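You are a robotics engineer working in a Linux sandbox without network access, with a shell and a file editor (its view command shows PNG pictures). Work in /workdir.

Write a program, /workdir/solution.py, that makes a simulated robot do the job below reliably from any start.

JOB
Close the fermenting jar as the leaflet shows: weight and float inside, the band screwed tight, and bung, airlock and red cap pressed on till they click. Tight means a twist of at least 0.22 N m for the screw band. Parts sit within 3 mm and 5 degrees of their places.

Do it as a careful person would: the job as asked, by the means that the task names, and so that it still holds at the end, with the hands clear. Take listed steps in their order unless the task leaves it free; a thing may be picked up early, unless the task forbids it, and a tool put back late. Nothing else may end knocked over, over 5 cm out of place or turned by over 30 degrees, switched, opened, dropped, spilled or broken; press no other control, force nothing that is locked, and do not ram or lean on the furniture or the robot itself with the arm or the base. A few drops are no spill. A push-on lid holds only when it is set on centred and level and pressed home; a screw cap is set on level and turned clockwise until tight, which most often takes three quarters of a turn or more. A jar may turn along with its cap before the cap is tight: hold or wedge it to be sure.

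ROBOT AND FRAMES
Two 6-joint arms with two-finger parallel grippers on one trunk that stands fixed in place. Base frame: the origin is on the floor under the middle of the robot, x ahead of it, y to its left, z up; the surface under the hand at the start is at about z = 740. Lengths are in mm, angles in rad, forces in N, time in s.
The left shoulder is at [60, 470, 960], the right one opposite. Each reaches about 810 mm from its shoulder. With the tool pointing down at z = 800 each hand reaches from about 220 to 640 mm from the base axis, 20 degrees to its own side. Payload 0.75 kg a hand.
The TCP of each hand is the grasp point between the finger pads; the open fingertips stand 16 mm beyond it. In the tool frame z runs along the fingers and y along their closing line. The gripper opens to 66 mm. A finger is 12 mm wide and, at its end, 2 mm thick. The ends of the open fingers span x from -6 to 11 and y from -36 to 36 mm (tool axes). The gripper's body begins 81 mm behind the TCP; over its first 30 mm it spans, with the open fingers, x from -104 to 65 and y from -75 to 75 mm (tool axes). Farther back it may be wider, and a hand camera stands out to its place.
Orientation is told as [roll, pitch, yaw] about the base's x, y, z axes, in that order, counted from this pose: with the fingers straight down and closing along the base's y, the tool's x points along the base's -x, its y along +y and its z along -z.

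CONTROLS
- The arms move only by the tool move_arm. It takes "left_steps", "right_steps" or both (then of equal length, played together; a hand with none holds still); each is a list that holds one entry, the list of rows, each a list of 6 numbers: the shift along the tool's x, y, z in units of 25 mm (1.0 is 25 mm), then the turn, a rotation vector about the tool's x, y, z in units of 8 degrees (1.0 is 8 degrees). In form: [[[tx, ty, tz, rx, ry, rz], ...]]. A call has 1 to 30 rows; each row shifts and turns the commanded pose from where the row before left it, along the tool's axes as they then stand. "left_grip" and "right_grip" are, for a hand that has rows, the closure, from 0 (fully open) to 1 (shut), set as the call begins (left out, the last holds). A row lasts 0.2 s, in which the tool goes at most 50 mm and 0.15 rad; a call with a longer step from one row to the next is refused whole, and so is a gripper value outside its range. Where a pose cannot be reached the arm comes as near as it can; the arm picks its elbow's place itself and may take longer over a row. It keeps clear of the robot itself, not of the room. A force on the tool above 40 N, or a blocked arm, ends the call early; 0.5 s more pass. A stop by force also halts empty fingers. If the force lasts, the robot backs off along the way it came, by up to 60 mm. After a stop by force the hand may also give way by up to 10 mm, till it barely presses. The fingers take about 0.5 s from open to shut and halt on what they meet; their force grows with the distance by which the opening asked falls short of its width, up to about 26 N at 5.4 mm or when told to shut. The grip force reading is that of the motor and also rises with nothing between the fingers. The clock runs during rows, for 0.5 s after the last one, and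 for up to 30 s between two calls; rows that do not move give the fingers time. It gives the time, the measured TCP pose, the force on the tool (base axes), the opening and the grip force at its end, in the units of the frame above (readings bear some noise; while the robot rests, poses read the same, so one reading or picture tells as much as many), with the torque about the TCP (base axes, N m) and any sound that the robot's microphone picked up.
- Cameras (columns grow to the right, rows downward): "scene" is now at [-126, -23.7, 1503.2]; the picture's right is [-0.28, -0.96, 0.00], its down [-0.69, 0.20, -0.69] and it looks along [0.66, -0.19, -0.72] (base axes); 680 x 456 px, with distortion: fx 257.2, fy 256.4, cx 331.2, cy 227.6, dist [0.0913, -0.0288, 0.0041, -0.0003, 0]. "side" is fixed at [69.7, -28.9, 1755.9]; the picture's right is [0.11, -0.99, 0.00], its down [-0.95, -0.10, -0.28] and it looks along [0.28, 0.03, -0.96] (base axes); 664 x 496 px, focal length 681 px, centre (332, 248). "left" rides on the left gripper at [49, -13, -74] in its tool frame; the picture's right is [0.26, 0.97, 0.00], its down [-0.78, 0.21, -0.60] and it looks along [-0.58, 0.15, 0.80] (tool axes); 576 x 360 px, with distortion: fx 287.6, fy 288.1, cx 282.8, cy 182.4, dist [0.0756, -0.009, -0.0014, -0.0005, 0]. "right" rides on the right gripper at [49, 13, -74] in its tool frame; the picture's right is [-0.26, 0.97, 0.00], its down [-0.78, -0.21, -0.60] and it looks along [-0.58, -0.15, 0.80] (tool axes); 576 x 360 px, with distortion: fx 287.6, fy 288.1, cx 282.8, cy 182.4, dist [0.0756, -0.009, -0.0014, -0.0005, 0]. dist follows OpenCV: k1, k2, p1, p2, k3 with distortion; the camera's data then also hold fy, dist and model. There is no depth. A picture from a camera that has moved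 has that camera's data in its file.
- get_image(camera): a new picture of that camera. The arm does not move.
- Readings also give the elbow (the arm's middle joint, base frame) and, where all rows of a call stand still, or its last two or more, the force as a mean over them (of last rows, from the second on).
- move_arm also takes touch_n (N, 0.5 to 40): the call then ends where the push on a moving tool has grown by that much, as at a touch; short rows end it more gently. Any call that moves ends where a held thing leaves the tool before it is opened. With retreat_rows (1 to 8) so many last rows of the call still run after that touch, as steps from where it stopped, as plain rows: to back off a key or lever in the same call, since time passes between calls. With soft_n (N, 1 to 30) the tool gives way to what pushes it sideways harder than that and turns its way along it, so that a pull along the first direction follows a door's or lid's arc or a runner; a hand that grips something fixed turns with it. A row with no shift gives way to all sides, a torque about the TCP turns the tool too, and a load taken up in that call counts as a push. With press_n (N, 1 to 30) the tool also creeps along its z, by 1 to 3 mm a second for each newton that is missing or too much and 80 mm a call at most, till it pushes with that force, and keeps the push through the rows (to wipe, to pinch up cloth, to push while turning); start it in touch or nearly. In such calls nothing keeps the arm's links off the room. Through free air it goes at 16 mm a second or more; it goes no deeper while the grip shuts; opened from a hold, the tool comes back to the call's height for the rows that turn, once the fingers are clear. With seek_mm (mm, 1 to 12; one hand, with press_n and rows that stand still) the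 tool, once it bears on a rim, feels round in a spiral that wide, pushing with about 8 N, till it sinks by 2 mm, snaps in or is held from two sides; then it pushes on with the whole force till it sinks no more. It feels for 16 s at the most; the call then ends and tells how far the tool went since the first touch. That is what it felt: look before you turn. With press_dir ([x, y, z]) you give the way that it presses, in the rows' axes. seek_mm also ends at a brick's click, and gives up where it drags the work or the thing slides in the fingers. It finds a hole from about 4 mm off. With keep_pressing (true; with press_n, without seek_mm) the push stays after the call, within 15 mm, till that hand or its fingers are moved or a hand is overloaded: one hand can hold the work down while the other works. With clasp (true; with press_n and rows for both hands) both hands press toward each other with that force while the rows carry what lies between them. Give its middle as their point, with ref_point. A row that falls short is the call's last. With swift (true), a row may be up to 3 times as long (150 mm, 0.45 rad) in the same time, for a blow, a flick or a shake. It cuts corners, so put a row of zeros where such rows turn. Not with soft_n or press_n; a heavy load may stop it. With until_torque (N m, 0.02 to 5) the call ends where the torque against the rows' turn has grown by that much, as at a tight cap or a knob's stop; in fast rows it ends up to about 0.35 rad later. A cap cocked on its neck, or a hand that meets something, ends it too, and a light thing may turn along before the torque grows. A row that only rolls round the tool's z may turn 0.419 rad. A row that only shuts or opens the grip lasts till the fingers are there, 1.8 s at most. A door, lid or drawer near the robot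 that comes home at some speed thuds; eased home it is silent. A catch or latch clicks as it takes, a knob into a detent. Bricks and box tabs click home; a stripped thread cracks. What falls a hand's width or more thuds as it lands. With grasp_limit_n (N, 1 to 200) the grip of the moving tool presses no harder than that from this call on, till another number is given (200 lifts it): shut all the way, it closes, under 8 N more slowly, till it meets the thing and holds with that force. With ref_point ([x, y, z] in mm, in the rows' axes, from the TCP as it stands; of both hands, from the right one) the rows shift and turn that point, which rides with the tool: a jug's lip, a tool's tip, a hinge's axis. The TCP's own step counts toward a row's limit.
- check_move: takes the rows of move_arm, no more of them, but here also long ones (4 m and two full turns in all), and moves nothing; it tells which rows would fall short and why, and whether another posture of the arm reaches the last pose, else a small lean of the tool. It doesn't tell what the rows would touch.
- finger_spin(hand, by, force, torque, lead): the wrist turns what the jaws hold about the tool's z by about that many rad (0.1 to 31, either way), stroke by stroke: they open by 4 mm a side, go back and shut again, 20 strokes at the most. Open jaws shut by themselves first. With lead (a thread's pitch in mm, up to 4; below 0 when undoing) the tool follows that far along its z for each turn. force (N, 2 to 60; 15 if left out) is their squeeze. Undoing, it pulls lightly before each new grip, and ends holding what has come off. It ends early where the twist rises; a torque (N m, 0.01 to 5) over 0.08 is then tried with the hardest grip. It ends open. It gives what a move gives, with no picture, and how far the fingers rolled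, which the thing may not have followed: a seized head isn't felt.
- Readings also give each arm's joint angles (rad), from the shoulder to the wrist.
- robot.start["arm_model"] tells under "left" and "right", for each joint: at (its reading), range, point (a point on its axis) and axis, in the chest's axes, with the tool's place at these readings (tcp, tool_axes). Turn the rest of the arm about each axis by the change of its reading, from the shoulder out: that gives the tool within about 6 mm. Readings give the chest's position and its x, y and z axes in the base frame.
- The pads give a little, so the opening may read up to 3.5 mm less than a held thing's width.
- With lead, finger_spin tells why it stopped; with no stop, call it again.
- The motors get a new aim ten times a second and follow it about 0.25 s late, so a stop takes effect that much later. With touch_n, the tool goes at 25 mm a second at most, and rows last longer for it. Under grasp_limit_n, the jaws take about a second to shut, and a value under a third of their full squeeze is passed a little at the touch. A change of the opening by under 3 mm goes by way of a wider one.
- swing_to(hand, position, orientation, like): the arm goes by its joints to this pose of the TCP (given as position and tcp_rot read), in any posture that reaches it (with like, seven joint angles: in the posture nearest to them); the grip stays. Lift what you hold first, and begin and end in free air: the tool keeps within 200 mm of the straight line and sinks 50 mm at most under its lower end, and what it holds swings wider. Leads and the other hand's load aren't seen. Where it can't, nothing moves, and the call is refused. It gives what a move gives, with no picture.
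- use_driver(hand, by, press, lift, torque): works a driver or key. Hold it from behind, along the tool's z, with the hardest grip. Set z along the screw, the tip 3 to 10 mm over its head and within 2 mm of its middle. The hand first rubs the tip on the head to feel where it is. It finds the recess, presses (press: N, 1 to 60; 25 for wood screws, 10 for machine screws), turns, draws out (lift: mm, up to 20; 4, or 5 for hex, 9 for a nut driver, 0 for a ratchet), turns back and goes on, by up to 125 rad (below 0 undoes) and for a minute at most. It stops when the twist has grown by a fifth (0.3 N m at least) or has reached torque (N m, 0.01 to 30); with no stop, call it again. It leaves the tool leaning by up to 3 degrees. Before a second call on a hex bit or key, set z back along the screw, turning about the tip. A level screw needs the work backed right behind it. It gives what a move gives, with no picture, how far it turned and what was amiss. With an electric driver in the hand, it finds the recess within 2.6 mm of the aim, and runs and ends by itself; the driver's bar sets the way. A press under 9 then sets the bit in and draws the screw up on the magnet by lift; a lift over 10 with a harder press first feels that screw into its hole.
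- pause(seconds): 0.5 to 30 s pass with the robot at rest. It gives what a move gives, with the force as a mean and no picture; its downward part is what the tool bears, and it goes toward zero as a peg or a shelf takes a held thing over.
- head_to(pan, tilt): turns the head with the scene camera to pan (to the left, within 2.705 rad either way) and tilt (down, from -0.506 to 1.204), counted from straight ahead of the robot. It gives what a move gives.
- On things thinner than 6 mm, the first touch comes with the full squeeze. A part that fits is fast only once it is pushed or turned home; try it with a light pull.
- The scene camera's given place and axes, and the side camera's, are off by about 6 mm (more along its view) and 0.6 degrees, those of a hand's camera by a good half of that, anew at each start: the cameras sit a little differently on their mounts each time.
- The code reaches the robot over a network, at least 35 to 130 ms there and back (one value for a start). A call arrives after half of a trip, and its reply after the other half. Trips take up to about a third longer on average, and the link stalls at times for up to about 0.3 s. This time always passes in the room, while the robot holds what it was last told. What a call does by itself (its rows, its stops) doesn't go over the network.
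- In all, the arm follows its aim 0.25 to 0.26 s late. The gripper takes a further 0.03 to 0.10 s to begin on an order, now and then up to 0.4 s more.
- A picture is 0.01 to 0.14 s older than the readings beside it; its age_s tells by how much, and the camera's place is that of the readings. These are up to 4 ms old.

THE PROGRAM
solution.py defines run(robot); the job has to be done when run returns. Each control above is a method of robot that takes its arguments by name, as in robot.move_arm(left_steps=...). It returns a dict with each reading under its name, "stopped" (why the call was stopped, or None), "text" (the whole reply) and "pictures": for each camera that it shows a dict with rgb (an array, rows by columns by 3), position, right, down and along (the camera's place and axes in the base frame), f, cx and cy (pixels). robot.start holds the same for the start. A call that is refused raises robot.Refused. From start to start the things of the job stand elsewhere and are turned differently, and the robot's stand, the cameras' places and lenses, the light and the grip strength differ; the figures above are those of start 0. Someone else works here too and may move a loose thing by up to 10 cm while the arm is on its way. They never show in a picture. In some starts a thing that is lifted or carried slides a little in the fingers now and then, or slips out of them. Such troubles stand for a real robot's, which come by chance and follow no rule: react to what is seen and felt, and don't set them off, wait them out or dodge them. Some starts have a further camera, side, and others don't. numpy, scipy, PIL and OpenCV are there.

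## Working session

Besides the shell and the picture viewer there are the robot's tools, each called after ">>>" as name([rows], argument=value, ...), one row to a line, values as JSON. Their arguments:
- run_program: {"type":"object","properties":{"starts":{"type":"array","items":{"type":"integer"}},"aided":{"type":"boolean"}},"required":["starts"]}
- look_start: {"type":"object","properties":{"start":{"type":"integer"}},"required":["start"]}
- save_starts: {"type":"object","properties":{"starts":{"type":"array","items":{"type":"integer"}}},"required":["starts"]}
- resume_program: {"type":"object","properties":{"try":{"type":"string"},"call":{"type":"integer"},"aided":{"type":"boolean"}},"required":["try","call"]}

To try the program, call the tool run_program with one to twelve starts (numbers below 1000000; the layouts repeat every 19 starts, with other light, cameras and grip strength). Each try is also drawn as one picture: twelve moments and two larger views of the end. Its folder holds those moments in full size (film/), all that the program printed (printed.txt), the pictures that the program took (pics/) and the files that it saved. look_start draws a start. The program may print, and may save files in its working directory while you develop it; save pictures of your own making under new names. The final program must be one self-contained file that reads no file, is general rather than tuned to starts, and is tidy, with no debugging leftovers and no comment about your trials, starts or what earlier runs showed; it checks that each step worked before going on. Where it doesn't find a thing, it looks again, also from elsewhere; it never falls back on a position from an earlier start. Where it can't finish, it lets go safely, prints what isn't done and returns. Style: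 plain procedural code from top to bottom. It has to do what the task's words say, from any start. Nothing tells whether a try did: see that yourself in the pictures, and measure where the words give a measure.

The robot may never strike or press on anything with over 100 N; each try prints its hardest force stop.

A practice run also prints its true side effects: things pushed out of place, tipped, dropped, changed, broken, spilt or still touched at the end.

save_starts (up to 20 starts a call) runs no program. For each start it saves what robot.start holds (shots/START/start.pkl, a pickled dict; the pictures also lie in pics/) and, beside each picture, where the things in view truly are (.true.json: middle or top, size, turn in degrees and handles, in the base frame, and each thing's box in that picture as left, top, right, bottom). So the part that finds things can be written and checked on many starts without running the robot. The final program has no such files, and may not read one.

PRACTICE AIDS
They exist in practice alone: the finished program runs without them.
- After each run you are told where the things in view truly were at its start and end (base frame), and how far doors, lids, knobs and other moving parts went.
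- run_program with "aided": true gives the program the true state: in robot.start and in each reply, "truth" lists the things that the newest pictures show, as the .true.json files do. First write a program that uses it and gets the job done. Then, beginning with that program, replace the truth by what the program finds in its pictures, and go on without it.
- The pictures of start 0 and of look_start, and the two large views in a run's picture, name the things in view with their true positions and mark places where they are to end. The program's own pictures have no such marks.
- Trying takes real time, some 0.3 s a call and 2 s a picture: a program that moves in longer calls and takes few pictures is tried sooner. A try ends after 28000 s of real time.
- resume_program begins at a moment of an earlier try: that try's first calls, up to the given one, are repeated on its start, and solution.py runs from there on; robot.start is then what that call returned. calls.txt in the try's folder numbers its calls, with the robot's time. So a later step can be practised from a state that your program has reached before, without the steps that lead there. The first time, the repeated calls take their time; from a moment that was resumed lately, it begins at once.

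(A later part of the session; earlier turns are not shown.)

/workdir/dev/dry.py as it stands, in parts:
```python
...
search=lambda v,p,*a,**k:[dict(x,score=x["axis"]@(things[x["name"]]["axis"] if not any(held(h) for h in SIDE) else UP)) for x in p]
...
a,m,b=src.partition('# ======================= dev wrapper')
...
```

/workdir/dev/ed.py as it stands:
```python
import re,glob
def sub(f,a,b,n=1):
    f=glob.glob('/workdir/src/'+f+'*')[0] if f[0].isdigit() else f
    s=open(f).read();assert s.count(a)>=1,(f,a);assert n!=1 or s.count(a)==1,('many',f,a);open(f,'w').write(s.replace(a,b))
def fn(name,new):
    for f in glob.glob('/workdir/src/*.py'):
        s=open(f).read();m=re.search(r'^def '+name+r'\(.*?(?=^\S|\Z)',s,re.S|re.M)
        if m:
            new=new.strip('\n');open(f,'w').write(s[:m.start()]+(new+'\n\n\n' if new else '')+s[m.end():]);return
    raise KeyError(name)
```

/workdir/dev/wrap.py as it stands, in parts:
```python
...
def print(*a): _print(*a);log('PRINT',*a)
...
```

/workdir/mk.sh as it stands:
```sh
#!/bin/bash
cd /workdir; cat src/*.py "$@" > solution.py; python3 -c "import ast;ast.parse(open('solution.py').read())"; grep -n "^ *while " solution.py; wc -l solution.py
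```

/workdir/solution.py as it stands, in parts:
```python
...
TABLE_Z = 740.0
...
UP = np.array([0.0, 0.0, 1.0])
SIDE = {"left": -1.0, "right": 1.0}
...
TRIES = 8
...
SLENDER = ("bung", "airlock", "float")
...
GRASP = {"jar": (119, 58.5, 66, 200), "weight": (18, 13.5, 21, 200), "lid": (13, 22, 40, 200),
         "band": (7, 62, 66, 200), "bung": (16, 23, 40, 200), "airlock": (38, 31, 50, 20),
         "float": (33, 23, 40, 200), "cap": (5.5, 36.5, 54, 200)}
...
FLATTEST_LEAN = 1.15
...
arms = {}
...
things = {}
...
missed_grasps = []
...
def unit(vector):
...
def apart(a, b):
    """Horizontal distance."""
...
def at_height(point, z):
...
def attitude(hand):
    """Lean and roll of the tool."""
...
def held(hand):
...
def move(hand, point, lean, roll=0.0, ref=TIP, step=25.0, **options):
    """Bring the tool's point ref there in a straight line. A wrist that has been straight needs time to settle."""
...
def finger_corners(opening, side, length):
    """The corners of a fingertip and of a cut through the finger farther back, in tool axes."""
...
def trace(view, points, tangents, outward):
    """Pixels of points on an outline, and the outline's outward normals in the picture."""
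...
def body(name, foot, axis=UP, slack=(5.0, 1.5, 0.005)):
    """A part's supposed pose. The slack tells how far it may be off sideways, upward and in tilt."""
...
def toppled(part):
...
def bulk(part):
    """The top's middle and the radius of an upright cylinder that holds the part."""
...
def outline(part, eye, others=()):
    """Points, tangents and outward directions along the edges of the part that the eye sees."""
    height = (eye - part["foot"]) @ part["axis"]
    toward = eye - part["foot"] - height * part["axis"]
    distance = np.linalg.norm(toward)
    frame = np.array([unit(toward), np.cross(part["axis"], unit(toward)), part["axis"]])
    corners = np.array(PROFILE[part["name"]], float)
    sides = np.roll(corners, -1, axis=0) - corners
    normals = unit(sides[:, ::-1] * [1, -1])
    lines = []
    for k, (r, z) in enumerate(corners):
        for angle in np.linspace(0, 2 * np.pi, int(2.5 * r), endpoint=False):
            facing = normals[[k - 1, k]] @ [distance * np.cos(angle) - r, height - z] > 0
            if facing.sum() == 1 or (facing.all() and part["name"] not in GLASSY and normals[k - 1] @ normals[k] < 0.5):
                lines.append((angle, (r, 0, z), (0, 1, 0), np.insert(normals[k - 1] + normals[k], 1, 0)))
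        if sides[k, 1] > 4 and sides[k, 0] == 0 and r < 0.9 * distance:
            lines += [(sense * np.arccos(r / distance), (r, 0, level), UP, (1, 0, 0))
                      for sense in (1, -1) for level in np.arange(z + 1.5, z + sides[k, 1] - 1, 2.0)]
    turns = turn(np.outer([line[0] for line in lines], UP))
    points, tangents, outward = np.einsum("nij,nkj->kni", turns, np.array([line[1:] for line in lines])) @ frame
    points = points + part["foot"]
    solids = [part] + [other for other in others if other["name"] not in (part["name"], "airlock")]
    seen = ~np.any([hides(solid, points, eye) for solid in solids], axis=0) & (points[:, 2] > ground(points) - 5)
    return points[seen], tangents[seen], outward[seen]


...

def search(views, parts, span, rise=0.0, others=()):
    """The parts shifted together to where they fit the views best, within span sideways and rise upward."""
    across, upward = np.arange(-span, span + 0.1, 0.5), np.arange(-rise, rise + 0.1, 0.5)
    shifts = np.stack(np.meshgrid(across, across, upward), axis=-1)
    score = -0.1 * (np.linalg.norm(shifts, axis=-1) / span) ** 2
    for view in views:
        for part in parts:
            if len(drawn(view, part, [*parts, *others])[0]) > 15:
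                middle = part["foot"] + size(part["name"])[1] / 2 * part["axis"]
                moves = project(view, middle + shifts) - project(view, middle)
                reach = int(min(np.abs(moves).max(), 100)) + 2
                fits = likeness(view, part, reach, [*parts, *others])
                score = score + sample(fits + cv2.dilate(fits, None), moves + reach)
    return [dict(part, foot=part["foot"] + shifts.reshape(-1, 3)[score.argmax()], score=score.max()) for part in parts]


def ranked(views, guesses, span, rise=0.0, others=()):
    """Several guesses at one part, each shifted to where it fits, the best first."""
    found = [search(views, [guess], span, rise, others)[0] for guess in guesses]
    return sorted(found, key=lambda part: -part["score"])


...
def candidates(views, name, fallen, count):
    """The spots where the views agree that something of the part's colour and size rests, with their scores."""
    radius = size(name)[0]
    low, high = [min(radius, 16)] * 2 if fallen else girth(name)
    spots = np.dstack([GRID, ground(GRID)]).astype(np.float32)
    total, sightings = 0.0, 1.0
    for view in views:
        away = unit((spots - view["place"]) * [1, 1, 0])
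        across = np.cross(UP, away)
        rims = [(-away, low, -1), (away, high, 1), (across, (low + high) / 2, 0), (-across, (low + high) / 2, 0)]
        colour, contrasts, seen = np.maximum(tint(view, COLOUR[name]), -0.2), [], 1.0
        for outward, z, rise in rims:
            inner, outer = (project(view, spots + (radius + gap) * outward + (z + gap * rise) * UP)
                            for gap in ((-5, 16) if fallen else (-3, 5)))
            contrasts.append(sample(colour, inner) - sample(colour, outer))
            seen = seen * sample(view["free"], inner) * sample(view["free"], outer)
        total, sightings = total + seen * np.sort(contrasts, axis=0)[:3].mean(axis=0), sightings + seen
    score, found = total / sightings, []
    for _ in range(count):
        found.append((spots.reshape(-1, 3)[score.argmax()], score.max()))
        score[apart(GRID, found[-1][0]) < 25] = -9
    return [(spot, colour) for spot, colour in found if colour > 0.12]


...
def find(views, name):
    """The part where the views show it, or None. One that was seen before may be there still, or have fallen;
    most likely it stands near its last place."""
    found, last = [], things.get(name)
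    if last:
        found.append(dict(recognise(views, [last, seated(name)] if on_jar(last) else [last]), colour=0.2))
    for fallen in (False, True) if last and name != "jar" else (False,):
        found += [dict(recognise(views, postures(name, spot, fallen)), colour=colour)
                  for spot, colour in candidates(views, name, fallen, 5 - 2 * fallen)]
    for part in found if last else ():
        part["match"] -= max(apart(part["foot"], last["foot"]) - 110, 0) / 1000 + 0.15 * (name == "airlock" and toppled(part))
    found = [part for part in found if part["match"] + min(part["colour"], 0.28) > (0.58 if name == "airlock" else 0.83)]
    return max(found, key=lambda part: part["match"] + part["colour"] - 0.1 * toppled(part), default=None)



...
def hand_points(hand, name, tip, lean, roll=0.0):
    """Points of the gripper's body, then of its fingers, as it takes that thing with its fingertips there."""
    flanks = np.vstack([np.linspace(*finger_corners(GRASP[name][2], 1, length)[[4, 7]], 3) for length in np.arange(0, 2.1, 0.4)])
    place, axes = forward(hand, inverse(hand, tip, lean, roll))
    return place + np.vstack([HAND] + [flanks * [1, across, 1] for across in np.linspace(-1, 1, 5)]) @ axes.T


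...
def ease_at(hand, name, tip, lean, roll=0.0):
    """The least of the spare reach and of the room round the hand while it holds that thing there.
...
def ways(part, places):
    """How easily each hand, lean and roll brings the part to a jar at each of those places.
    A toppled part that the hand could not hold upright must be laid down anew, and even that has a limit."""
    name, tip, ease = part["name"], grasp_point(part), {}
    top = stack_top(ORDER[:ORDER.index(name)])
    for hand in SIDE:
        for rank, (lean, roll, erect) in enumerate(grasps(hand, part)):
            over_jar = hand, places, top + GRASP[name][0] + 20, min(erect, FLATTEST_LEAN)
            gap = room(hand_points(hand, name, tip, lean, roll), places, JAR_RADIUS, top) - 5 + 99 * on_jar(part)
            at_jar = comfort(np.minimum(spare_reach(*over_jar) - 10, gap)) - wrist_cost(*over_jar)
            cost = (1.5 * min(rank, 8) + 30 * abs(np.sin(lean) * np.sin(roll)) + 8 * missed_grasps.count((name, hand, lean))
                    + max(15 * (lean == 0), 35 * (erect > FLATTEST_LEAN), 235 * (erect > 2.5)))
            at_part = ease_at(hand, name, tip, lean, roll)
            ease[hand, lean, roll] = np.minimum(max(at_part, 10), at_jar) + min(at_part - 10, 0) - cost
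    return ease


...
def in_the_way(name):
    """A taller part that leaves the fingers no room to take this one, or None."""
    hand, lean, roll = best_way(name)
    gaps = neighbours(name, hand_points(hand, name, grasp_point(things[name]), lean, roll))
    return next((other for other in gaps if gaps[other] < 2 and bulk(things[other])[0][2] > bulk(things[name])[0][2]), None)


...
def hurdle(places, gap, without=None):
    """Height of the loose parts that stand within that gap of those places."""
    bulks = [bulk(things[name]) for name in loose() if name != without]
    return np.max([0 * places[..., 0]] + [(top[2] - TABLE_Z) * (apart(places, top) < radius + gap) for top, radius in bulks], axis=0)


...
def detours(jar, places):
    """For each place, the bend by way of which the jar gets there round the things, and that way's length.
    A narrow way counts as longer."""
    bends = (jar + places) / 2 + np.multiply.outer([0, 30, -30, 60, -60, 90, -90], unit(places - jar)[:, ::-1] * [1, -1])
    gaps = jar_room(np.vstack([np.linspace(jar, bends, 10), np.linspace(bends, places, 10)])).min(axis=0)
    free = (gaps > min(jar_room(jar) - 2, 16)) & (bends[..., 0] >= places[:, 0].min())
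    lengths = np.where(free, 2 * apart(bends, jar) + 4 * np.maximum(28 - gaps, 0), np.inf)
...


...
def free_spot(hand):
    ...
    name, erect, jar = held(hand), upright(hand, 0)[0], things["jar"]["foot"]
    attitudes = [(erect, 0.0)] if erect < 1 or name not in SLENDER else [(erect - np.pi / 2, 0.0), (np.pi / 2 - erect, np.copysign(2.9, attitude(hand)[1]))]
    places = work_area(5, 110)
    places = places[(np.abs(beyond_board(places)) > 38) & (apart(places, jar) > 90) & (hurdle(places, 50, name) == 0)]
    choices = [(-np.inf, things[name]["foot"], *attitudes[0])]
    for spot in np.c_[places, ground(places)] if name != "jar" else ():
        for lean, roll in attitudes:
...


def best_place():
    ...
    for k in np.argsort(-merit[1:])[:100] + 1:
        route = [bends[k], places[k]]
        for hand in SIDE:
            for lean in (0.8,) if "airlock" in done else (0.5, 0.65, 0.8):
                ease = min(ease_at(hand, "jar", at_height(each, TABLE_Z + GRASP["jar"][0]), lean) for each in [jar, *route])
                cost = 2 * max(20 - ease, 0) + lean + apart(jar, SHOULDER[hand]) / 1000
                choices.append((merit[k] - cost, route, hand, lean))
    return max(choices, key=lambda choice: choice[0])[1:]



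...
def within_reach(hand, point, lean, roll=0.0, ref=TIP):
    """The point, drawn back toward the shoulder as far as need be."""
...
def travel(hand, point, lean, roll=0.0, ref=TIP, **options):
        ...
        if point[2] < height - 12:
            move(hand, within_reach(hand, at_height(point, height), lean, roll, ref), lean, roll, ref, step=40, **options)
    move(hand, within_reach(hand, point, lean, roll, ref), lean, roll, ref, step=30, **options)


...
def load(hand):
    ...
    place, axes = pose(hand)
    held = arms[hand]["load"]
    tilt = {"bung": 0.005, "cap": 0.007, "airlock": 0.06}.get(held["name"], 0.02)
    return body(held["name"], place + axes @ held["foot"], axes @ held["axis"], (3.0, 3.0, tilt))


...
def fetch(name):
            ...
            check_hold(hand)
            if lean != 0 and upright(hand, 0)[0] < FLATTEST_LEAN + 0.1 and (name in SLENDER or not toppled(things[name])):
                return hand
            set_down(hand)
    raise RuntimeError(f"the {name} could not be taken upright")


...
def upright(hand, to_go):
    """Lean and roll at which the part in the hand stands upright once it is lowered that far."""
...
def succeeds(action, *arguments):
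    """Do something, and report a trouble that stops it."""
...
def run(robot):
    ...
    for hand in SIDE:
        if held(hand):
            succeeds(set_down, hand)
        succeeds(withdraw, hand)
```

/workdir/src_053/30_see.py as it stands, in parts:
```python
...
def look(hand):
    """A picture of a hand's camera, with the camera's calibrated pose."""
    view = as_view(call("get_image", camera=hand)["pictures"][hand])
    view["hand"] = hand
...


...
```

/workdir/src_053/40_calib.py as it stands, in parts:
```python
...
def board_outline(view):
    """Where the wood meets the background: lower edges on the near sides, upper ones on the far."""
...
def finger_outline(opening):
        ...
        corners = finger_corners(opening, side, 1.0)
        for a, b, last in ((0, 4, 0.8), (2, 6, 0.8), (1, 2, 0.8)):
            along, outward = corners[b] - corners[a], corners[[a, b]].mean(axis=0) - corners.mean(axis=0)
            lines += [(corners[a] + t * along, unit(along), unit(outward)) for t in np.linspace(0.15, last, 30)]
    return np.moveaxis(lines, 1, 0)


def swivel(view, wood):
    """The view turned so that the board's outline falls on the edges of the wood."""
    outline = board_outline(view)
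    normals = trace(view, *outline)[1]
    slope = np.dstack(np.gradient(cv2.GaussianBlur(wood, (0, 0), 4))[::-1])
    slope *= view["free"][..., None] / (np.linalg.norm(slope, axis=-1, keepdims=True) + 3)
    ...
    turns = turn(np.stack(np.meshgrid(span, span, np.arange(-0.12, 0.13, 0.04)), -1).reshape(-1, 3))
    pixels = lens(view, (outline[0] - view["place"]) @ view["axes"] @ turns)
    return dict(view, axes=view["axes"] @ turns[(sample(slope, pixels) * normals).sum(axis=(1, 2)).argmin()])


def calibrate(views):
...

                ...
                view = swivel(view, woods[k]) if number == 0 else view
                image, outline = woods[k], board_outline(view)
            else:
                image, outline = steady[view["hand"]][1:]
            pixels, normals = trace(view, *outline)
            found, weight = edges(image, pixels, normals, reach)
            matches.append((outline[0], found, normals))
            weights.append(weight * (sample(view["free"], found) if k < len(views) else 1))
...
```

```bash
cd /workdir && cat > /tmp/e.py <<'E'
exec(open('dev/ed.py').read())
sub('50','''    for part in found if last else ():
        part["match"] -= max(apart(part["foot"], last["foot"]) - 110, 0) / 1000 + 0.15 * (name == "airlock" and toppled(part))
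    found = [part for part in found if part["match"] + min(part["colour"], 0.28) > (0.58 if name == "airlock" else 0.83)]
''','''    for part in found if last else ():
        part["match"] -= max(apart(part["foot"], last["foot"]) - 110, 0) / 1000
        part["match"] -= 0.15 * (name == "airlock" and toppled(part))
    enough = 0.58 if name == "airlock" else 0.83
    found = [part for part in found if part["match"] + min(part["colour"], 0.28) > enough]
''')
sub('60','''    flanks = np.vstack([np.linspace(*finger_corners(GRASP[name][2], 1, length)[[4, 7]], 3) for length in np.arange(0, 2.1, 0.4)])
''','''    cuts = [finger_corners(GRASP[name][2], 1, length) for length in np.arange(0, 2.1, 0.4)]
    flanks = np.vstack([np.linspace(cut[4], cut[7], 3) for cut in cuts])
''')
sub('60','''            cost = (1.5 * min(rank, 8) + 30 * abs(np.sin(lean) * np.sin(roll)) + 8 * missed_grasps.count((name, hand, lean))
                    + max(15 * (lean == 0), 35 * (erect > FLATTEST_LEAN), 235 * (erect > 2.5)))
''','''            cost = 1.5 * min(rank, 8) + 30 * abs(np.sin(lean) * np.sin(roll))
            cost += 8 * missed_grasps.count((name, hand, lean))
            cost += max(15 * (lean == 0), 35 * (erect > FLATTEST_LEAN), 235 * (erect > 2.5))
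''')
sub('60','''    return next((other for other in gaps if gaps[other] < 2 and bulk(things[other])[0][2] > bulk(things[name])[0][2]), None)
''','''    taller = [other for other in gaps if bulk(things[other])[0][2] > bulk(things[name])[0][2]]
    return next((other for other in taller if gaps[other] < 2), None)
''')
sub('60','''    return np.max([0 * places[..., 0]] + [(top[2] - TABLE_Z) * (apart(places, top) < radius + gap) for top, radius in bulks], axis=0)
''','''    heights = [(top[2] - TABLE_Z) * (apart(places, top) < radius + gap) for top, radius in bulks]
    return np.max([0 * places[..., 0], *heights], axis=0)
''')
sub('60','''    attitudes = [(erect, 0.0)] if erect < 1 or name not in SLENDER else [(erect - np.pi / 2, 0.0), (np.pi / 2 - erect, np.copysign(2.9, attitude(hand)[1]))]
''','''    attitudes = [(erect, 0.0)]
    if erect >= 1 and name in SLENDER:
        attitudes = [(erect - np.pi / 2, 0.0), (np.pi / 2 - erect, np.copysign(2.9, attitude(hand)[1]))]
''')
sub('60','''        route = [bends[k], places[k]]
        for hand in SIDE:
            for lean in (0.8,) if "airlock" in done else (0.5, 0.65, 0.8):
                ease = min(ease_at(hand, "jar", at_height(each, TABLE_Z + GRASP["jar"][0]), lean) for each in [jar, *route])
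''','''        route = [bends[k], places[k]]
        tips = [at_height(place, TABLE_Z + GRASP["jar"][0]) for place in [jar, *route]]
        for hand in SIDE:
            for lean in (0.8,) if "airlock" in done else (0.5, 0.65, 0.8):
                ease = min(ease_at(hand, "jar", tip, lean) for tip in tips)
''')
sub('70','''            move(hand, within_reach(hand, at_height(point, height), lean, roll, ref), lean, roll, ref, step=40, **options)
''','''            over = within_reach(hand, at_height(point, height), lean, roll, ref)
            move(hand, over, lean, roll, ref, step=40, **options)
''')
sub('70','''    held = arms[hand]["load"]
    tilt = {"bung": 0.005, "cap": 0.007, "airlock": 0.06}.get(held["name"], 0.02)
    return body(held["name"], place + axes @ held["foot"], axes @ held["axis"], (3.0, 3.0, tilt))
''','''    part = arms[hand]["load"]
    tilt = {"bung": 0.005, "cap": 0.007, "airlock": 0.06}.get(part["name"], 0.02)
    return body(part["name"], place + axes @ part["foot"], axes @ part["axis"], (3.0, 3.0, tilt))
''')
sub('80','''            if lean != 0 and upright(hand, 0)[0] < FLATTEST_LEAN + 0.1 and (name in SLENDER or not toppled(things[name])):
                return hand
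''','''            squarely = name in SLENDER or not toppled(things[name])
            if squarely and lean != 0 and upright(hand, 0)[0] < FLATTEST_LEAN + 0.1:
                return hand
''')
sub('90','''        if held(hand):
            succeeds(set_down, hand)
        succeeds(withdraw, hand)
''','''        for _ in range(TRIES):
            if held(hand):
                succeeds(set_down, hand)
        succeeds(withdraw, hand)
''')
import glob
fs=sorted(glob.glob('src/*.py'))
for f in fs:
    s=open(f).read().strip('\n')
    open(f,'w').write(s+('\n\n\n' if f!=fs[-1] else '\n'))
E
python3 /tmp/e.py && ./mk.sh && awk 'length>120 {print FNR": "length}' solution.py; python3 - <<'E'
import re,ast
s=open('/workdir/solution.py').read()
print('triple blank',len(re.findall(r'\n\n\n\n',s)))
t=ast.parse(s)
names=[n.name for n in t.body if isinstance(n,ast.FunctionDef)]
for n in t.body:
    if isinstance(n,ast.Assign):
        for x in ast.walk(n.targets[0]):
            if isinstance(x,ast.Name): names.append(x.id)
print('unused',[n for n in names if len(re.findall(r'\b'+n+r'\b',s))<2])
G=set(names)
for f in t.body:
    if isinstance(f,ast.FunctionDef):
        loc={x.id for x in ast.walk(f) if isinstance(x,ast.Name) and isinstance(x.ctx,ast.Store)}|{a.arg for a in ast.walk(f) if isinstance(a,ast.arg)}
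        used={x.id for x in ast.walk(f) if isinstance(x,ast.Name) and isinstance(x.ctx,ast.Load)}
        if loc&G: print('shadow',f.name,loc&G)
        if loc-used-{'_'}: print('unused local',f.name,loc-used-{'_'})
E
./mk.sh dev/wrap.py && timeout 500 python3 dev/dry.py 1 5 17 2>&1 | tail
```

```text
1647 solution.py
990: 121
triple blank 0
unused ['run']
shadow swivel {'outline'}
shadow calibrate {'fitted', 'outline'}
shadow outline {'level'}
shadow search {'rise'}
shadow ranked {'rise'}
shadow candidates {'rise'}
1735 solution.py
1 ['cap'] 228 400
5 ['cap'] 224 373
17 ['cap'] 255 441
```

```bash
cd /workdir && cat > /tmp/e.py <<'E'
exec(open('dev/ed.py').read())
sub('60','''    bends = (jar + places) / 2 + np.multiply.outer([0, 30, -30, 60, -60, 90, -90], unit(places - jar)[:, ::-1] * [1, -1])
''','''    sideways = unit(places - jar)[:, ::-1] * [1, -1]
    bends = (jar + places) / 2 + np.multiply.outer([0, 30, -30, 60, -60, 90, -90], sideways)
''')
sub('40','''    outline = board_outline(view)
    normals = trace(view, *outline)[1]
''','''    border = board_outline(view)
    normals = trace(view, *border)[1]
''')
sub('40','(outline[0] - view["place"]) @','(border[0] - view["place"]) @')
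sub('40','image, outline = woods[k], board_outline(view)','image, border = woods[k], board_outline(view)')
sub('40','image, outline = steady','image, border = steady')
sub('40','pixels, normals = trace(view, *outline)','pixels, normals = trace(view, *border)')
sub('40','matches.append((outline[0], found, normals))','matches.append((border[0], found, normals))')
sub('40','''        for a, b, last in ((0, 4, 0.8), (2, 6, 0.8), (1, 2, 0.8)):''','''        for a, b in ((0, 4), (2, 6), (1, 2)):''')
sub('40','np.linspace(0.15, last, 30)','np.linspace(0.15, 0.8, 30)')
sub('50','''(r, 0, level), UP, (1, 0, 0))
                      for sense in (1, -1) for level in np.arange''','''(r, 0, each), UP, (1, 0, 0))
                      for sense in (1, -1) for each in np.arange''')
sub('50','''def search(views, parts, span, rise=0.0, others=()):
    """The parts shifted together to where they fit the views best, within span sideways and rise upward."""
    across, upward = np.arange(-span, span + 0.1, 0.5), np.arange(-rise, rise + 0.1, 0.5)''','''def search(views, parts, span, lift=0.0, others=()):
    """The parts shifted together to where they fit the views best, within span sideways and lift upward."""
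    across, upward = np.arange(-span, span + 0.1, 0.5), np.arange(-lift, lift + 0.1, 0.5)''')
sub('50','def ranked(views, guesses, span, rise=0.0, others=()):','def ranked(views, guesses, span, lift=0.0, others=()):')
sub('50','[guess], span, rise, others)','[guess], span, lift, others)')
sub('50','for outward, z, rise in rims:','for outward, z, upward in rims:')
sub('50','(z + gap * rise) * UP','(z + gap * upward) * UP')
E
python3 /tmp/e.py && ./mk.sh dev/wrap.py && timeout 500 python3 dev/dry.py 1 2>&1 | tail -3; ./mk.sh && awk 'length>120 {print FNR": "length}' solution.py; grep -n -E 'truth|open\(|pickle|import|print' solution.py; grep -n "outline\b" src/40_calib.py
```

```text
1736 solution.py
1 ['cap'] 228 400
1648 solution.py
6:import cv2
7:import numpy as np
8:from scipy.optimize import least_squares
9:from scipy.spatial.transform import Rotation
1633:        print(f"Trouble: {trouble}")
1642:            print(f"Not done: {', '.join(STEPS[number:])}")
45:def board_outline(view):
56:def finger_outline(opening):
67:    """The view turned so that the board's outline falls on the edges of the wood."""
68:    border = board_outline(view)
86:        steady[hand] = own[0], dark, finger_outline(np.mean([view["arms"][hand][1] for view in own]))
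112:                image, border = woods[k], board_outline(view)
```

```bash
cd /workdir && sed -i 's/\bfitted\b/tuned/g' src/40_calib.py && grep -n tuned src/40_calib.py && ./mk.sh && cp solution.py solution_054.py && cp -r src src_054
```

```text
90:        tuned = {hand: {"offset": arms[hand]["offset"] + part[:6],
94:        return board["pose"] + change[:3], tuned
97:        board_pose, tuned = model(x)
98:        poses = [camera_pose(v["hand"], v["arms"][v["hand"]][0], **tuned[v["hand"]]) for v in views]
100:                + [dict(steady[hand][0], **tuned[hand]["mount"]) for hand in SIDE])
126:    board["pose"], tuned = model(x)
128:        arms[hand].update(tuned[hand])
1648 solution.py
```

>>> run_program(starts=[600,601,602,603,604,605,606,607,608,609,610,611])

```text
start 600: the program ran to its end; ended at 664 s after 461 calls; force stops 0; side effects: none; picture: runs/054_start600/film.png
truly, at the start (base frame, mm): fermenting jar middle [396.0, 228.0, 807.0], turned -142.0 degrees; pickling weight middle [305.0, -115.0, 771.0], turned -80.0 degrees; airlock lid middle [384.0, -101.0, 767.0], turned -80.0 degrees; airlock float middle [311.0, -175.0, 779.0], turned -80.0 degrees; screw band middle [395.0, -185.0, 767.0], turned -80.0 degrees; rubber bung middle [292.0, -9.0, 752.0], turned -149.0 degrees; airlock middle [420.0, -2.0, 778.0], turned -173.0 degrees; airlock cap middle [337.0, -285.0, 764.0], turned -80.0 degrees; airlock parts board middle [360.0, -192.0, 749.0], turned -80.0 degrees; fermenting jar leaflet middle [620.0, 142.0, 873.0], turned -81.0 degrees
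truly, at the end (base frame, mm): fermenting jar middle [326.0, 100.0, 807.0], turned -172.0 degrees; pickling weight middle [326.0, 100.0, 852.0], turned -79.0 degrees; airlock lid middle [326.0, 100.0, 878.0], turned -81.0 degrees; airlock float middle [324.0, 100.0, 937.0], turned -63.0 degrees; screw band middle [326.0, 100.0, 871.0], turned -163.0 degrees; rubber bung middle [326.0, 100.0, 887.0], turned -146.0 degrees; airlock middle [326.0, 100.0, 925.0], turned -159.0 degrees; airlock cap middle [326.0, 100.0, 962.0], turned -45.0 degrees; airlock parts board middle [360.0, -192.0, 749.0], turned -80.0 degrees; shipping label middle [445.0, 720.0, 815.0], turned -90.0 degrees; label feeder middle [471.0, 720.0, 777.0], turned -90.0 degrees
Trouble: the lid is not where it should be

start 601: the program ran to its end; ended at 679 s after 469 calls; force stops 0; side effects: none; picture: runs/054_start601/film.png
truly, at the start (base frame, mm): fermenting jar middle [440.0, 88.0, 807.0], turned 105.0 degrees; pickling weight middle [306.0, -82.0, 771.0], turned -79.0 degrees; airlock lid middle [384.0, -66.0, 767.0], turned -79.0 degrees; airlock float middle [313.0, -142.0, 779.0], turned -79.0 degrees; screw band middle [396.0, -151.0, 767.0], turned -79.0 degrees; rubber bung middle [559.0, -95.0, 752.0], turned 96.0 degrees; airlock middle [569.0, -13.0, 778.0], turned -79.0 degrees; airlock cap middle [340.0, -252.0, 764.0], turned -79.0 degrees; airlock parts board middle [362.0, -158.0, 749.0], turned -79.0 degrees; fermenting jar leaflet middle [758.0, 72.0, 873.0], turned -73.0 degrees
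truly, at the end (base frame, mm): fermenting jar middle [398.0, 55.0, 807.0], turned 92.0 degrees; pickling weight middle [399.0, 55.0, 852.0], turned -69.0 degrees; airlock lid middle [399.0, 55.0, 878.0], turned -81.0 degrees; airlock float middle [398.0, 54.0, 937.0], turned -61.0 degrees; screw band middle [398.0, 55.0, 871.0], turned -169.0 degrees; rubber bung middle [399.0, 55.0, 887.0], turned 116.0 degrees; airlock middle [399.0, 55.0, 925.0], turned -63.0 degrees; airlock cap middle [399.0, 55.0, 962.0], turned -59.0 degrees; airlock parts board middle [362.0, -158.0, 749.0], turned -79.0 degrees; shipping label middle [545.0, 720.0, 815.0], turned -90.0 degrees

start 602: the program ran to its end; ended at 687 s after 465 calls; force stops 0; side effects: none; picture: runs/054_start602/film.png
truly, at the start (base frame, mm): fermenting jar middle [395.0, 173.0, 807.0], turned 71.0 degrees; pickling weight middle [332.0, -17.0, 771.0], turned -101.0 degrees; airlock lid middle [411.0, -32.0, 767.0], turned -101.0 degrees; airlock float middle [316.0, -76.0, 779.0], turned -101.0 degrees; screw band middle [390.0, -115.0, 767.0], turned -101.0 degrees; rubber bung middle [538.0, 152.0, 752.0], turned -97.0 degrees; airlock middle [564.0, -270.0, 778.0], turned -168.0 degrees; airlock cap middle [301.0, -188.0, 764.0], turned -101.0 degrees; airlock parts board middle [356.0, -108.0, 749.0], turned -101.0 degrees
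truly, at the end (base frame, mm): fermenting jar middle [335.0, 158.0, 807.0], turned 63.0 degrees; pickling weight middle [335.0, 158.0, 852.0], turned -110.0 degrees; airlock lid middle [335.0, 159.0, 878.0], turned -111.0 degrees; airlock float middle [334.0, 158.0, 937.0], turned -84.0 degrees; screw band middle [335.0, 158.0, 871.0], turned 159.0 degrees; rubber bung middle [335.0, 159.0, 887.0], turned -114.0 degrees; airlock middle [335.0, 159.0, 925.0], turned -124.0 degrees; airlock cap middle [335.0, 159.0, 962.0], turned -71.0 degrees; shipping label middle [545.0, 720.0, 815.0], turned -90.0 degrees; airlock parts board middle [356.0, -108.0, 749.0], turned -101.0 degrees
Trouble: the jar is not where it should be

start 603: the program ran to its end; ended at 712 s after 477 calls; force stops 0; side effects: none; picture: runs/054_start603/film.png
truly, at the start (base frame, mm): fermenting jar middle [376.0, 96.0, 807.0], turned 91.0 degrees; pickling weight middle [335.0, -113.0, 771.0], turned -90.0 degrees; airlock lid middle [415.0, -114.0, 767.0], turned -90.0 degrees; airlock float middle [330.0, -173.0, 779.0], turned -90.0 degrees; screw band middle [410.0, -199.0, 767.0], turned -90.0 degrees; rubber bung middle [551.0, -110.0, 752.0], turned 107.0 degrees; airlock middle [455.0, 47.0, 778.0], turned -80.0 degrees; airlock cap middle [334.0, -286.0, 764.0], turned -90.0 degrees; airlock parts board middle [375.0, -199.0, 749.0], turned -90.0 degrees
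truly, at the end (base frame, mm): fermenting jar middle [333.0, 100.0, 807.0], turned 75.0 degrees; pickling weight middle [333.0, 100.0, 852.0], turned -93.0 degrees; airlock lid middle [333.0, 100.0, 878.0], turned -86.0 degrees; airlock float middle [333.0, 99.0, 937.0], turned -75.0 degrees; screw band middle [333.0, 100.0, 871.0], turned 173.0 degrees; rubber bung middle [333.0, 100.0, 887.0], turned 133.0 degrees; airlock middle [333.0, 100.0, 925.0], turned -65.0 degrees; airlock cap middle [333.0, 100.0, 962.0], turned -60.0 degrees; airlock parts board middle [375.0, -199.0, 749.0], turned -90.0 degrees; shipping label middle [545.0, 720.0, 815.0], turned -90.0 degrees
Trouble: the right arm was stopped on its way

start 604: the program ran to its end; ended at 692 s after 480 calls; force stops 0; side effects: none; picture: runs/054_start604/film.png
truly, at the start (base frame, mm): fermenting jar middle [415.0, 114.0, 807.0], turned 130.0 degrees; pickling weight middle [288.0, -57.0, 771.0], turned -88.0 degrees; airlock lid middle [367.0, -54.0, 767.0], turned -88.0 degrees; airlock float middle [285.0, -117.0, 779.0], turned -88.0 degrees; screw band middle [366.0, -139.0, 767.0], turned -88.0 degrees; rubber bung middle [316.0, 175.0, 752.0], turned 69.0 degrees; airlock middle [523.0, -109.0, 778.0], turned -57.0 degrees; airlock cap middle [295.0, -230.0, 764.0], turned -88.0 degrees; airlock parts board middle [331.0, -140.0, 749.0], turned -88.0 degrees; fermenting jar leaflet middle [669.0, 217.0, 873.0], turned -96.0 degrees
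truly, at the end (base frame, mm): fermenting jar middle [400.0, 86.0, 807.0], turned 118.0 degrees; pickling weight middle [402.0, 84.0, 852.0], turned -84.0 degrees; airlock lid middle [401.0, 86.0, 878.0], turned -90.0 degrees; airlock float middle [400.0, 87.0, 937.0], turned -67.0 degrees; screw band middle [400.0, 86.0, 871.0], turned -177.0 degrees; rubber bung middle [401.0, 86.0, 887.0], turned 65.0 degrees; airlock middle [401.0, 86.0, 925.0], turned -37.0 degrees; airlock cap middle [401.0, 86.0, 962.0], turned -75.0 degrees; shipping label middle [495.0, 720.0, 815.0], turned -90.0 degrees; airlock parts board middle [331.0, -140.0, 749.0], turned -88.0 degrees; label feeder middle [521.0, 720.0, 777.0], turned -90.0 degrees
Trouble: the weight does not sit in its place

start 605: the program ran to its end; ended at 764 s after 501 calls; force stops 0; side effects: none; picture: runs/054_start605/film.png
truly, at the start (base frame, mm): fermenting jar middle [495.0, 36.0, 807.0], turned -127.0 degrees; pickling weight middle [290.0, -18.0, 771.0], turned -90.0 degrees; airlock lid middle [370.0, -18.0, 767.0], turned -90.0 degrees; airlock float middle [284.0, -78.0, 779.0], turned -90.0 degrees; screw band middle [364.0, -103.0, 767.0], turned -90.0 degrees; rubber bung middle [479.0, -71.0, 752.0], turned 22.0 degrees; airlock middle [360.0, -388.0, 778.0], turned -85.0 degrees; airlock cap middle [289.0, -191.0, 764.0], turned -90.0 degrees; airlock parts board middle [329.0, -103.0, 749.0], turned -90.0 degrees; fermenting jar leaflet middle [700.0, 206.0, 873.0], turned -77.0 degrees
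truly, at the end (base frame, mm): fermenting jar middle [277.0, 80.0, 807.0], turned -153.0 degrees; pickling weight middle [278.0, 81.0, 852.0], turned -95.0 degrees; airlock lid middle [277.0, 80.0, 878.0], turned -87.0 degrees; airlock float middle [275.0, 80.0, 937.0], turned -80.0 degrees; screw band middle [277.0, 80.0, 871.0], turned 163.0 degrees; rubber bung middle [277.0, 80.0, 887.0], turned 49.0 degrees; airlock middle [277.0, 80.0, 925.0], turned -29.0 degrees; airlock cap middle [277.0, 80.0, 962.0], turned -71.0 degrees; shipping label middle [495.0, 720.0, 815.0], turned -90.0 degrees; label feeder middle [521.0, 720.0, 777.0], turned -90.0 degrees; airlock parts board middle [329.0, -103.0, 749.0], turned -90.0 degrees
Trouble: the weight does not sit in its place

start 606: the program ran to its end; ended at 1268 s after 716 calls; force stops 0; side effects: none; picture: runs/054_start606/film.png
truly, at the start (base frame, mm): fermenting jar middle [408.0, 171.0, 807.0], turned -108.0 degrees; pickling weight middle [360.0, -33.0, 771.0], turned -101.0 degrees; airlock lid middle [438.0, -48.0, 767.0], turned -101.0 degrees; airlock float middle [344.0, -91.0, 779.0], turned -101.0 degrees; screw band middle [418.0, -131.0, 767.0], turned -101.0 degrees; rubber bung middle [439.0, 58.0, 752.0], turned -165.0 degrees; airlock middle [385.0, 45.0, 778.0], turned -65.0 degrees; airlock cap middle [328.0, -203.0, 764.0], turned -101.0 degrees; airlock parts board middle [383.0, -124.0, 749.0], turned -101.0 degrees; fermenting jar leaflet middle [657.0, 163.0, 873.0], turned -92.0 degrees
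truly, at the end (base frame, mm): fermenting jar middle [363.0, 145.0, 807.0], turned -133.0 degrees; pickling weight middle [363.0, 145.0, 852.0], turned -108.0 degrees; airlock lid middle [363.0, 146.0, 878.0], turned -114.0 degrees; airlock float middle [319.0, 42.0, 753.0], turned 18.0 degrees; screw band middle [363.0, 145.0, 871.0], turned 155.0 degrees; rubber bung middle [304.0, 89.0, 756.0], turned -162.0 degrees; airlock middle [316.0, 53.0, 756.0], turned -162.0 degrees; airlock cap middle [328.0, -203.0, 764.0], turned -101.0 degrees; airlock parts board middle [383.0, -124.0, 749.0], turned -101.0 degrees; shipping label middle [495.0, 770.0, 815.0], turned -90.0 degrees
Trouble: the left arm was stopped on its way
Trouble: the float is not where it should be
Trouble: not found: float
Trouble: the float is not where it should be
Trouble: the float is not where it should be
Trouble: the float is not where it should be
Trouble: the float is not where it should be
Trouble: the float is not where it should be
Trouble: the float is not where it should be
Not done: float, cap

start 607: the program ran to its end; ended at 659 s after 440 calls; force stops 0; side effects: none; picture: runs/054_start607/film.png
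truly, at the start (base frame, mm): fermenting jar middle [534.0, 166.0, 807.0], turned -126.0 degrees; pickling weight middle [386.0, -43.0, 771.0], turned -110.0 degrees; airlock lid middle [461.0, -70.0, 767.0], turned -110.0 degrees; airlock float middle [361.0, -98.0, 779.0], turned -110.0 degrees; screw band middle [428.0, -149.0, 767.0], turned -110.0 degrees; rubber bung middle [390.0, 125.0, 752.0], turned 153.0 degrees; airlock middle [570.0, -42.0, 778.0], turned 43.0 degrees; airlock cap middle [327.0, -206.0, 764.0], turned -110.0 degrees; airlock parts board middle [395.0, -137.0, 749.0], turned -110.0 degrees
truly, at the end (base frame, mm): fermenting jar middle [463.0, 116.0, 807.0], turned -143.0 degrees; pickling weight middle [464.0, 115.0, 852.0], turned -102.0 degrees; airlock lid middle [463.0, 116.0, 878.0], turned -107.0 degrees; airlock float middle [465.0, 116.0, 937.0], turned -88.0 degrees; screw band middle [463.0, 116.0, 871.0], turned 160.0 degrees; rubber bung middle [463.0, 116.0, 887.0], turned 162.0 degrees; airlock middle [463.0, 116.0, 925.0], turned 58.0 degrees; airlock cap middle [463.0, 116.0, 962.0], turned -99.0 degrees; airlock parts board middle [395.0, -137.0, 749.0], turned -110.0 degrees; shipping label middle [545.0, 720.0, 815.0], turned -90.0 degrees

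start 608: the program ran to its end; ended at 784 s after 529 calls; force stops 0; side effects: none; picture: runs/054_start608/film.png
truly, at the start (base frame, mm): fermenting jar middle [335.0, 107.0, 807.0], turned -3.0 degrees; pickling weight middle [290.0, -25.0, 771.0], turned -90.0 degrees; airlock lid middle [370.0, -25.0, 767.0], turned -90.0 degrees; airlock float middle [285.0, -85.0, 779.0], turned -90.0 degrees; screw band middle [365.0, -110.0, 767.0], turned -90.0 degrees; rubber bung middle [288.0, -264.0, 752.0], turned 42.0 degrees; airlock middle [438.0, 141.0, 778.0], turned -114.0 degrees; airlock cap middle [290.0, -198.0, 764.0], turned -90.0 degrees; airlock parts board middle [330.0, -110.0, 749.0], turned -90.0 degrees; fermenting jar leaflet middle [638.0, 130.0, 873.0], turned -93.0 degrees
truly, at the end (base frame, mm): fermenting jar middle [300.0, 92.0, 807.0], turned -28.0 degrees; pickling weight middle [300.0, 91.0, 852.0], turned -101.0 degrees; airlock lid middle [300.0, 91.0, 878.0], turned -96.0 degrees; airlock float middle [300.0, 93.0, 937.0], turned -82.0 degrees; screw band middle [300.0, 92.0, 871.0], turned 158.0 degrees; rubber bung middle [300.0, 91.0, 887.0], turned 66.0 degrees; airlock middle [300.0, 91.0, 925.0], turned -131.0 degrees; airlock cap middle [300.0, 91.0, 962.0], turned -73.0 degrees; shipping label middle [445.0, 770.0, 815.0], turned -90.0 degrees; airlock parts board middle [330.0, -110.0, 749.0], turned -90.0 degrees
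Trouble: the jar is not where it should be
Trouble: the airlock has shifted in the fingers

start 609: the program ran to its end; ended at 661 s after 440 calls; force stops 0; side effects: none; picture: runs/054_start609/film.png
truly, at the start (base frame, mm): fermenting jar middle [531.0, 176.0, 807.0], turned -137.0 degrees; pickling weight middle [313.0, -14.0, 771.0], turned -84.0 degrees; airlock lid middle [392.0, -6.0, 767.0], turned -84.0 degrees; airlock float middle [313.0, -74.0, 779.0], turned -84.0 degrees; screw band middle [396.0, -91.0, 767.0], turned -84.0 degrees; rubber bung middle [448.0, 117.0, 752.0], turned -72.0 degrees; airlock middle [546.0, 42.0, 778.0], turned -83.0 degrees; airlock cap middle [330.0, -186.0, 764.0], turned -84.0 degrees; airlock parts board middle [361.0, -95.0, 749.0], turned -84.0 degrees
truly, at the end (base frame, mm): fermenting jar middle [337.0, 169.0, 807.0], turned 179.0 degrees; pickling weight middle [337.0, 169.0, 852.0], turned -98.0 degrees; airlock lid middle [337.0, 169.0, 878.0], turned -106.0 degrees; airlock float middle [338.0, 168.0, 937.0], turned -59.0 degrees; screw band middle [337.0, 169.0, 871.0], turned 148.0 degrees; rubber bung middle [337.0, 169.0, 887.0], turned -62.0 degrees; airlock middle [337.0, 169.0, 925.0], turned -90.0 degrees; airlock cap middle [337.0, 170.0, 962.0], turned -63.0 degrees

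start 610: the program ran to its end; ended at 666 s after 449 calls; force stops 0; side effects: none; picture: runs/054_start610/film.png
truly, at the start (base frame, mm): fermenting jar middle [481.0, 71.0, 807.0], turned -60.0 degrees; pickling weight middle [331.0, -68.0, 771.0], turned -84.0 degrees; airlock lid middle [411.0, -60.0, 767.0], turned -84.0 degrees; airlock float middle [332.0, -128.0, 779.0], turned -84.0 degrees; screw band middle [414.0, -145.0, 767.0], turned -84.0 degrees; rubber bung middle [380.0, -377.0, 752.0], turned -175.0 degrees; airlock middle [365.0, 135.0, 778.0], turned -109.0 degrees; airlock cap middle [349.0, -240.0, 764.0], turned -84.0 degrees; airlock parts board middle [379.0, -148.0, 749.0], turned -84.0 degrees; fermenting jar leaflet middle [703.0, 247.0, 873.0], turned -103.0 degrees
truly, at the end (base frame, mm): fermenting jar middle [430.0, 76.0, 807.0], turned -80.0 degrees; pickling weight middle [430.0, 75.0, 852.0], turned -84.0 degrees; airlock lid middle [430.0, 76.0, 878.0], turned -94.0 degrees; airlock float middle [431.0, 75.0, 937.0], turned -72.0 degrees; screw band middle [430.0, 76.0, 871.0], turned 176.0 degrees; rubber bung middle [430.0, 76.0, 887.0], turned -138.0 degrees; airlock middle [430.0, 76.0, 925.0], turned -112.0 degrees; airlock cap middle [430.0, 76.0, 962.0], turned -66.0 degrees; airlock parts board middle [379.0, -148.0, 749.0], turned -84.0 degrees; shipping label middle [545.0, 720.0, 815.0], turned -90.0 degrees
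Trouble: the float is not where it should be

start 611: the program ran to its end; ended at 628 s after 446 calls; force stops 0; side effects: none; picture: runs/054_start611/film.png
truly, at the start (base frame, mm): fermenting jar middle [375.0, 161.0, 807.0], turned -109.0 degrees; pickling weight middle [335.0, -96.0, 771.0], turned -86.0 degrees; airlock lid middle [415.0, -90.0, 767.0], turned -86.0 degrees; airlock float middle [335.0, -156.0, 779.0], turned -86.0 degrees; screw band middle [416.0, -175.0, 767.0], turned -86.0 degrees; rubber bung middle [542.0, 114.0, 752.0], turned -8.0 degrees; airlock middle [574.0, -27.0, 778.0], turned -31.0 degrees; airlock cap middle [348.0, -268.0, 764.0], turned -86.0 degrees; airlock parts board middle [381.0, -177.0, 749.0], turned -86.0 degrees
truly, at the end (base frame, mm): fermenting jar middle [353.0, 98.0, 807.0], turned -130.0 degrees; pickling weight middle [353.0, 97.0, 852.0], turned -88.0 degrees; airlock lid middle [353.0, 98.0, 878.0], turned -83.0 degrees; airlock float middle [353.0, 98.0, 937.0], turned -69.0 degrees; screw band middle [353.0, 98.0, 871.0], turned 175.0 degrees; rubber bung middle [353.0, 98.0, 887.0], turned -24.0 degrees; airlock middle [353.0, 98.0, 925.0], turned -8.0 degrees; airlock cap middle [354.0, 98.0, 962.0], turned -57.0 degrees; airlock parts board middle [381.0, -177.0, 749.0], turned -86.0 degrees; shipping label middle [545.0, 720.0, 815.0], turned -90.0 degrees
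```

View /workdir/runs/054_start606/film.png

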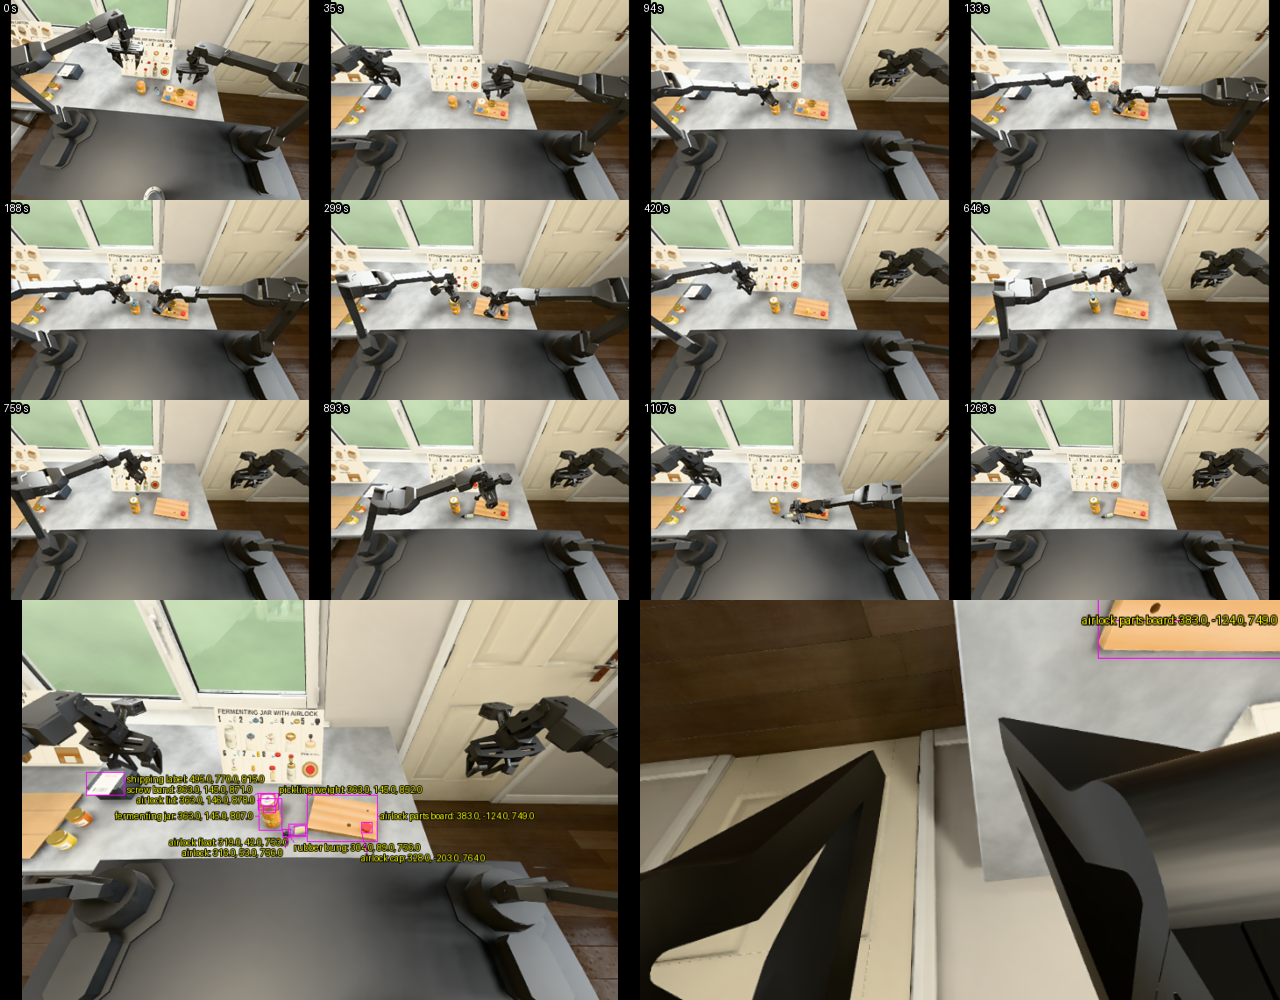

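```bash
cd /workdir; ls runs/054_start606; grep -n -v 'move_arm$' runs/054_start606/calls.txt | awk '{printf "%s %s %s | ", $1,$2,$4}' | sed 's/get_image/I/g; s/[0-9]*://g' | cut -c1-3500; echo; ls runs/054_start606/pics | grep png | tr '\n' ' ' | sed 's/.png//g' | cut -c1-2500
```

```text
calls.txt
film
film.png
pics
printed.txt
solution.py
1 1.6 swing_to | 2 3.2 swing_to | 3 4.3 head_to | 4 4.4 I | 6 10.0 I | 8 12.4 I | 10 15.1 I | 12 17.9 I | 14 21.4 I | 16 24.0 I | 19 32.6 I | 21 35.4 I | 23 38.2 I | 25 40.4 I | 27 43.4 I | 29 46.5 I | 32 64.5 I | 58 101.0 I | 62 105.3 I | 81 133.1 I | 82 133.2 I | 86 137.6 I | 87 137.7 I | 100 154.5 I | 101 154.6 I | 105 163.6 I | 112 171.0 I | 122 188.4 I | 123 188.5 I | 126 192.1 I | 127 192.1 I | 141 208.5 I | 142 208.6 I | 146 218.2 I | 150 222.3 I | 165 246.5 I | 166 246.6 I | 168 250.2 pause | 172 253.9 I | 173 254.0 I | 186 270.6 pause | 188 272.6 I | 189 272.6 I | 193 283.6 I | 194 283.6 I | 231 341.3 I | 232 341.4 I | 268 389.2 I | 269 389.3 I | 273 400.3 I | 277 404.7 I | 300 443.2 pause | 301 443.3 I | 304 446.2 I | 310 455.0 swing_to | 312 458.3 pause | 316 469.1 pause | 329 487.8 I | 332 490.7 I | 339 501.6 pause | 342 507.9 I | 343 508.0 I | 347 512.9 I | 348 512.9 I | 357 525.1 I | 358 525.1 I | 360 527.2 I | 361 527.3 I | 382 559.8 I | 385 562.5 I | 400 585.4 I | 401 585.5 I | 406 592.0 I | 407 592.1 I | 421 611.3 I | 422 611.3 I | 426 617.8 I | 427 617.9 I | 446 648.0 I | 449 651.0 I | 459 668.9 I | 460 668.9 I | 464 673.6 I | 465 673.7 I | 478 695.4 I | 479 695.5 I | 483 707.4 I | 486 715.1 I | 489 723.5 I | 492 731.3 I | 495 740.0 I | 498 747.9 I | 501 758.6 I | 504 766.6 I | 506 774.3 swing_to | 508 777.3 I | 511 784.3 I | 513 792.2 swing_to | 515 796.6 I | 518 803.8 I | 521 812.7 I | 524 819.5 I | 527 832.9 I |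 530 840.1 I | 533 853.6 I | 536 860.4 I | 539 871.1 I | 542 878.1 I | 545 893.1 I | 548 900.7 I | 551 913.1 I | 554 920.9 I | 555 922.3 swing_to | 558 930.1 I | 561 937.8 I | 564 946.5 I | 567 954.3 I | 570 965.1 I | 573 973.0 I | 576 982.9 I | 579 989.9 I | 582 1001.3 I | 585 1008.3 I | 588 1020.3 I | 591 1023.0 I | 602 1046.8 I | 605 1053.6 I | 608 1062.6 I | 611 1065.2 I | 625 1091.1 I | 628 1097.9 I | 631 1106.8 I | 634 1109.6 I | 645 1131.8 I | 648 1138.5 I | 651 1147.5 I | 654 1150.1 I | 665 1167.4 pause | 668 1176.7 I | 671 1183.5 I | 674 1192.6 I | 677 1195.3 I | 686 1207.3 swing_to | 690 1219.5 I | 693 1226.2 I | 696 1235.2 I | 698 1236.7 I | 715 1261.7 pause | 

000_left 000_right 000_scene 000_side 004_scene 007_left 009_left 012_left 014_left 017_left 019_left 023_right 026_right 028_right 031_right 033_right 036_right 040_left 072_left 077_left 100_left 101_right 105_left 106_right 121_left 122_right 127_left 135_left 147_left 148_right 151_left 152_right 167_left 168_right 173_left 177_left 194_left 195_right 202_left 203_right 219_left 220_right 225_left 226_right 266_left 267_right 305_left 306_right 311_left 315_left 341_left 344_left 370_left 373_left 384_left 385_right 389_left 390_right 400_left 401_right 403_left 404_right 426_right 429_right 445_right 446_left 451_right 452_left 467_right 468_left 472_left 473_right 493_left 496_left 506_left 507_right 511_left 512_right 526_left 527_right 531_left 534_right 538_left 541_right 544_left 547_right 551_left 554_right 558_left 561_right 565_left 569_right 572_left 575_right 578_left 581_right 585_left 588_right 591_left 594_right 598_left 601_right 604_left 607_right 611_left 614_right 618_left 621_right 624_left 627_right 630_left 633_right 637_left 640_right 643_right 646_right 657_left 661_right 664_right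 667_right 681_left 684_right 688_right 691_right 702_left 705_right 708_right 711_right 726_left 729_right 732_right 735_right 748_left 751_right 755_right 757_right 
```

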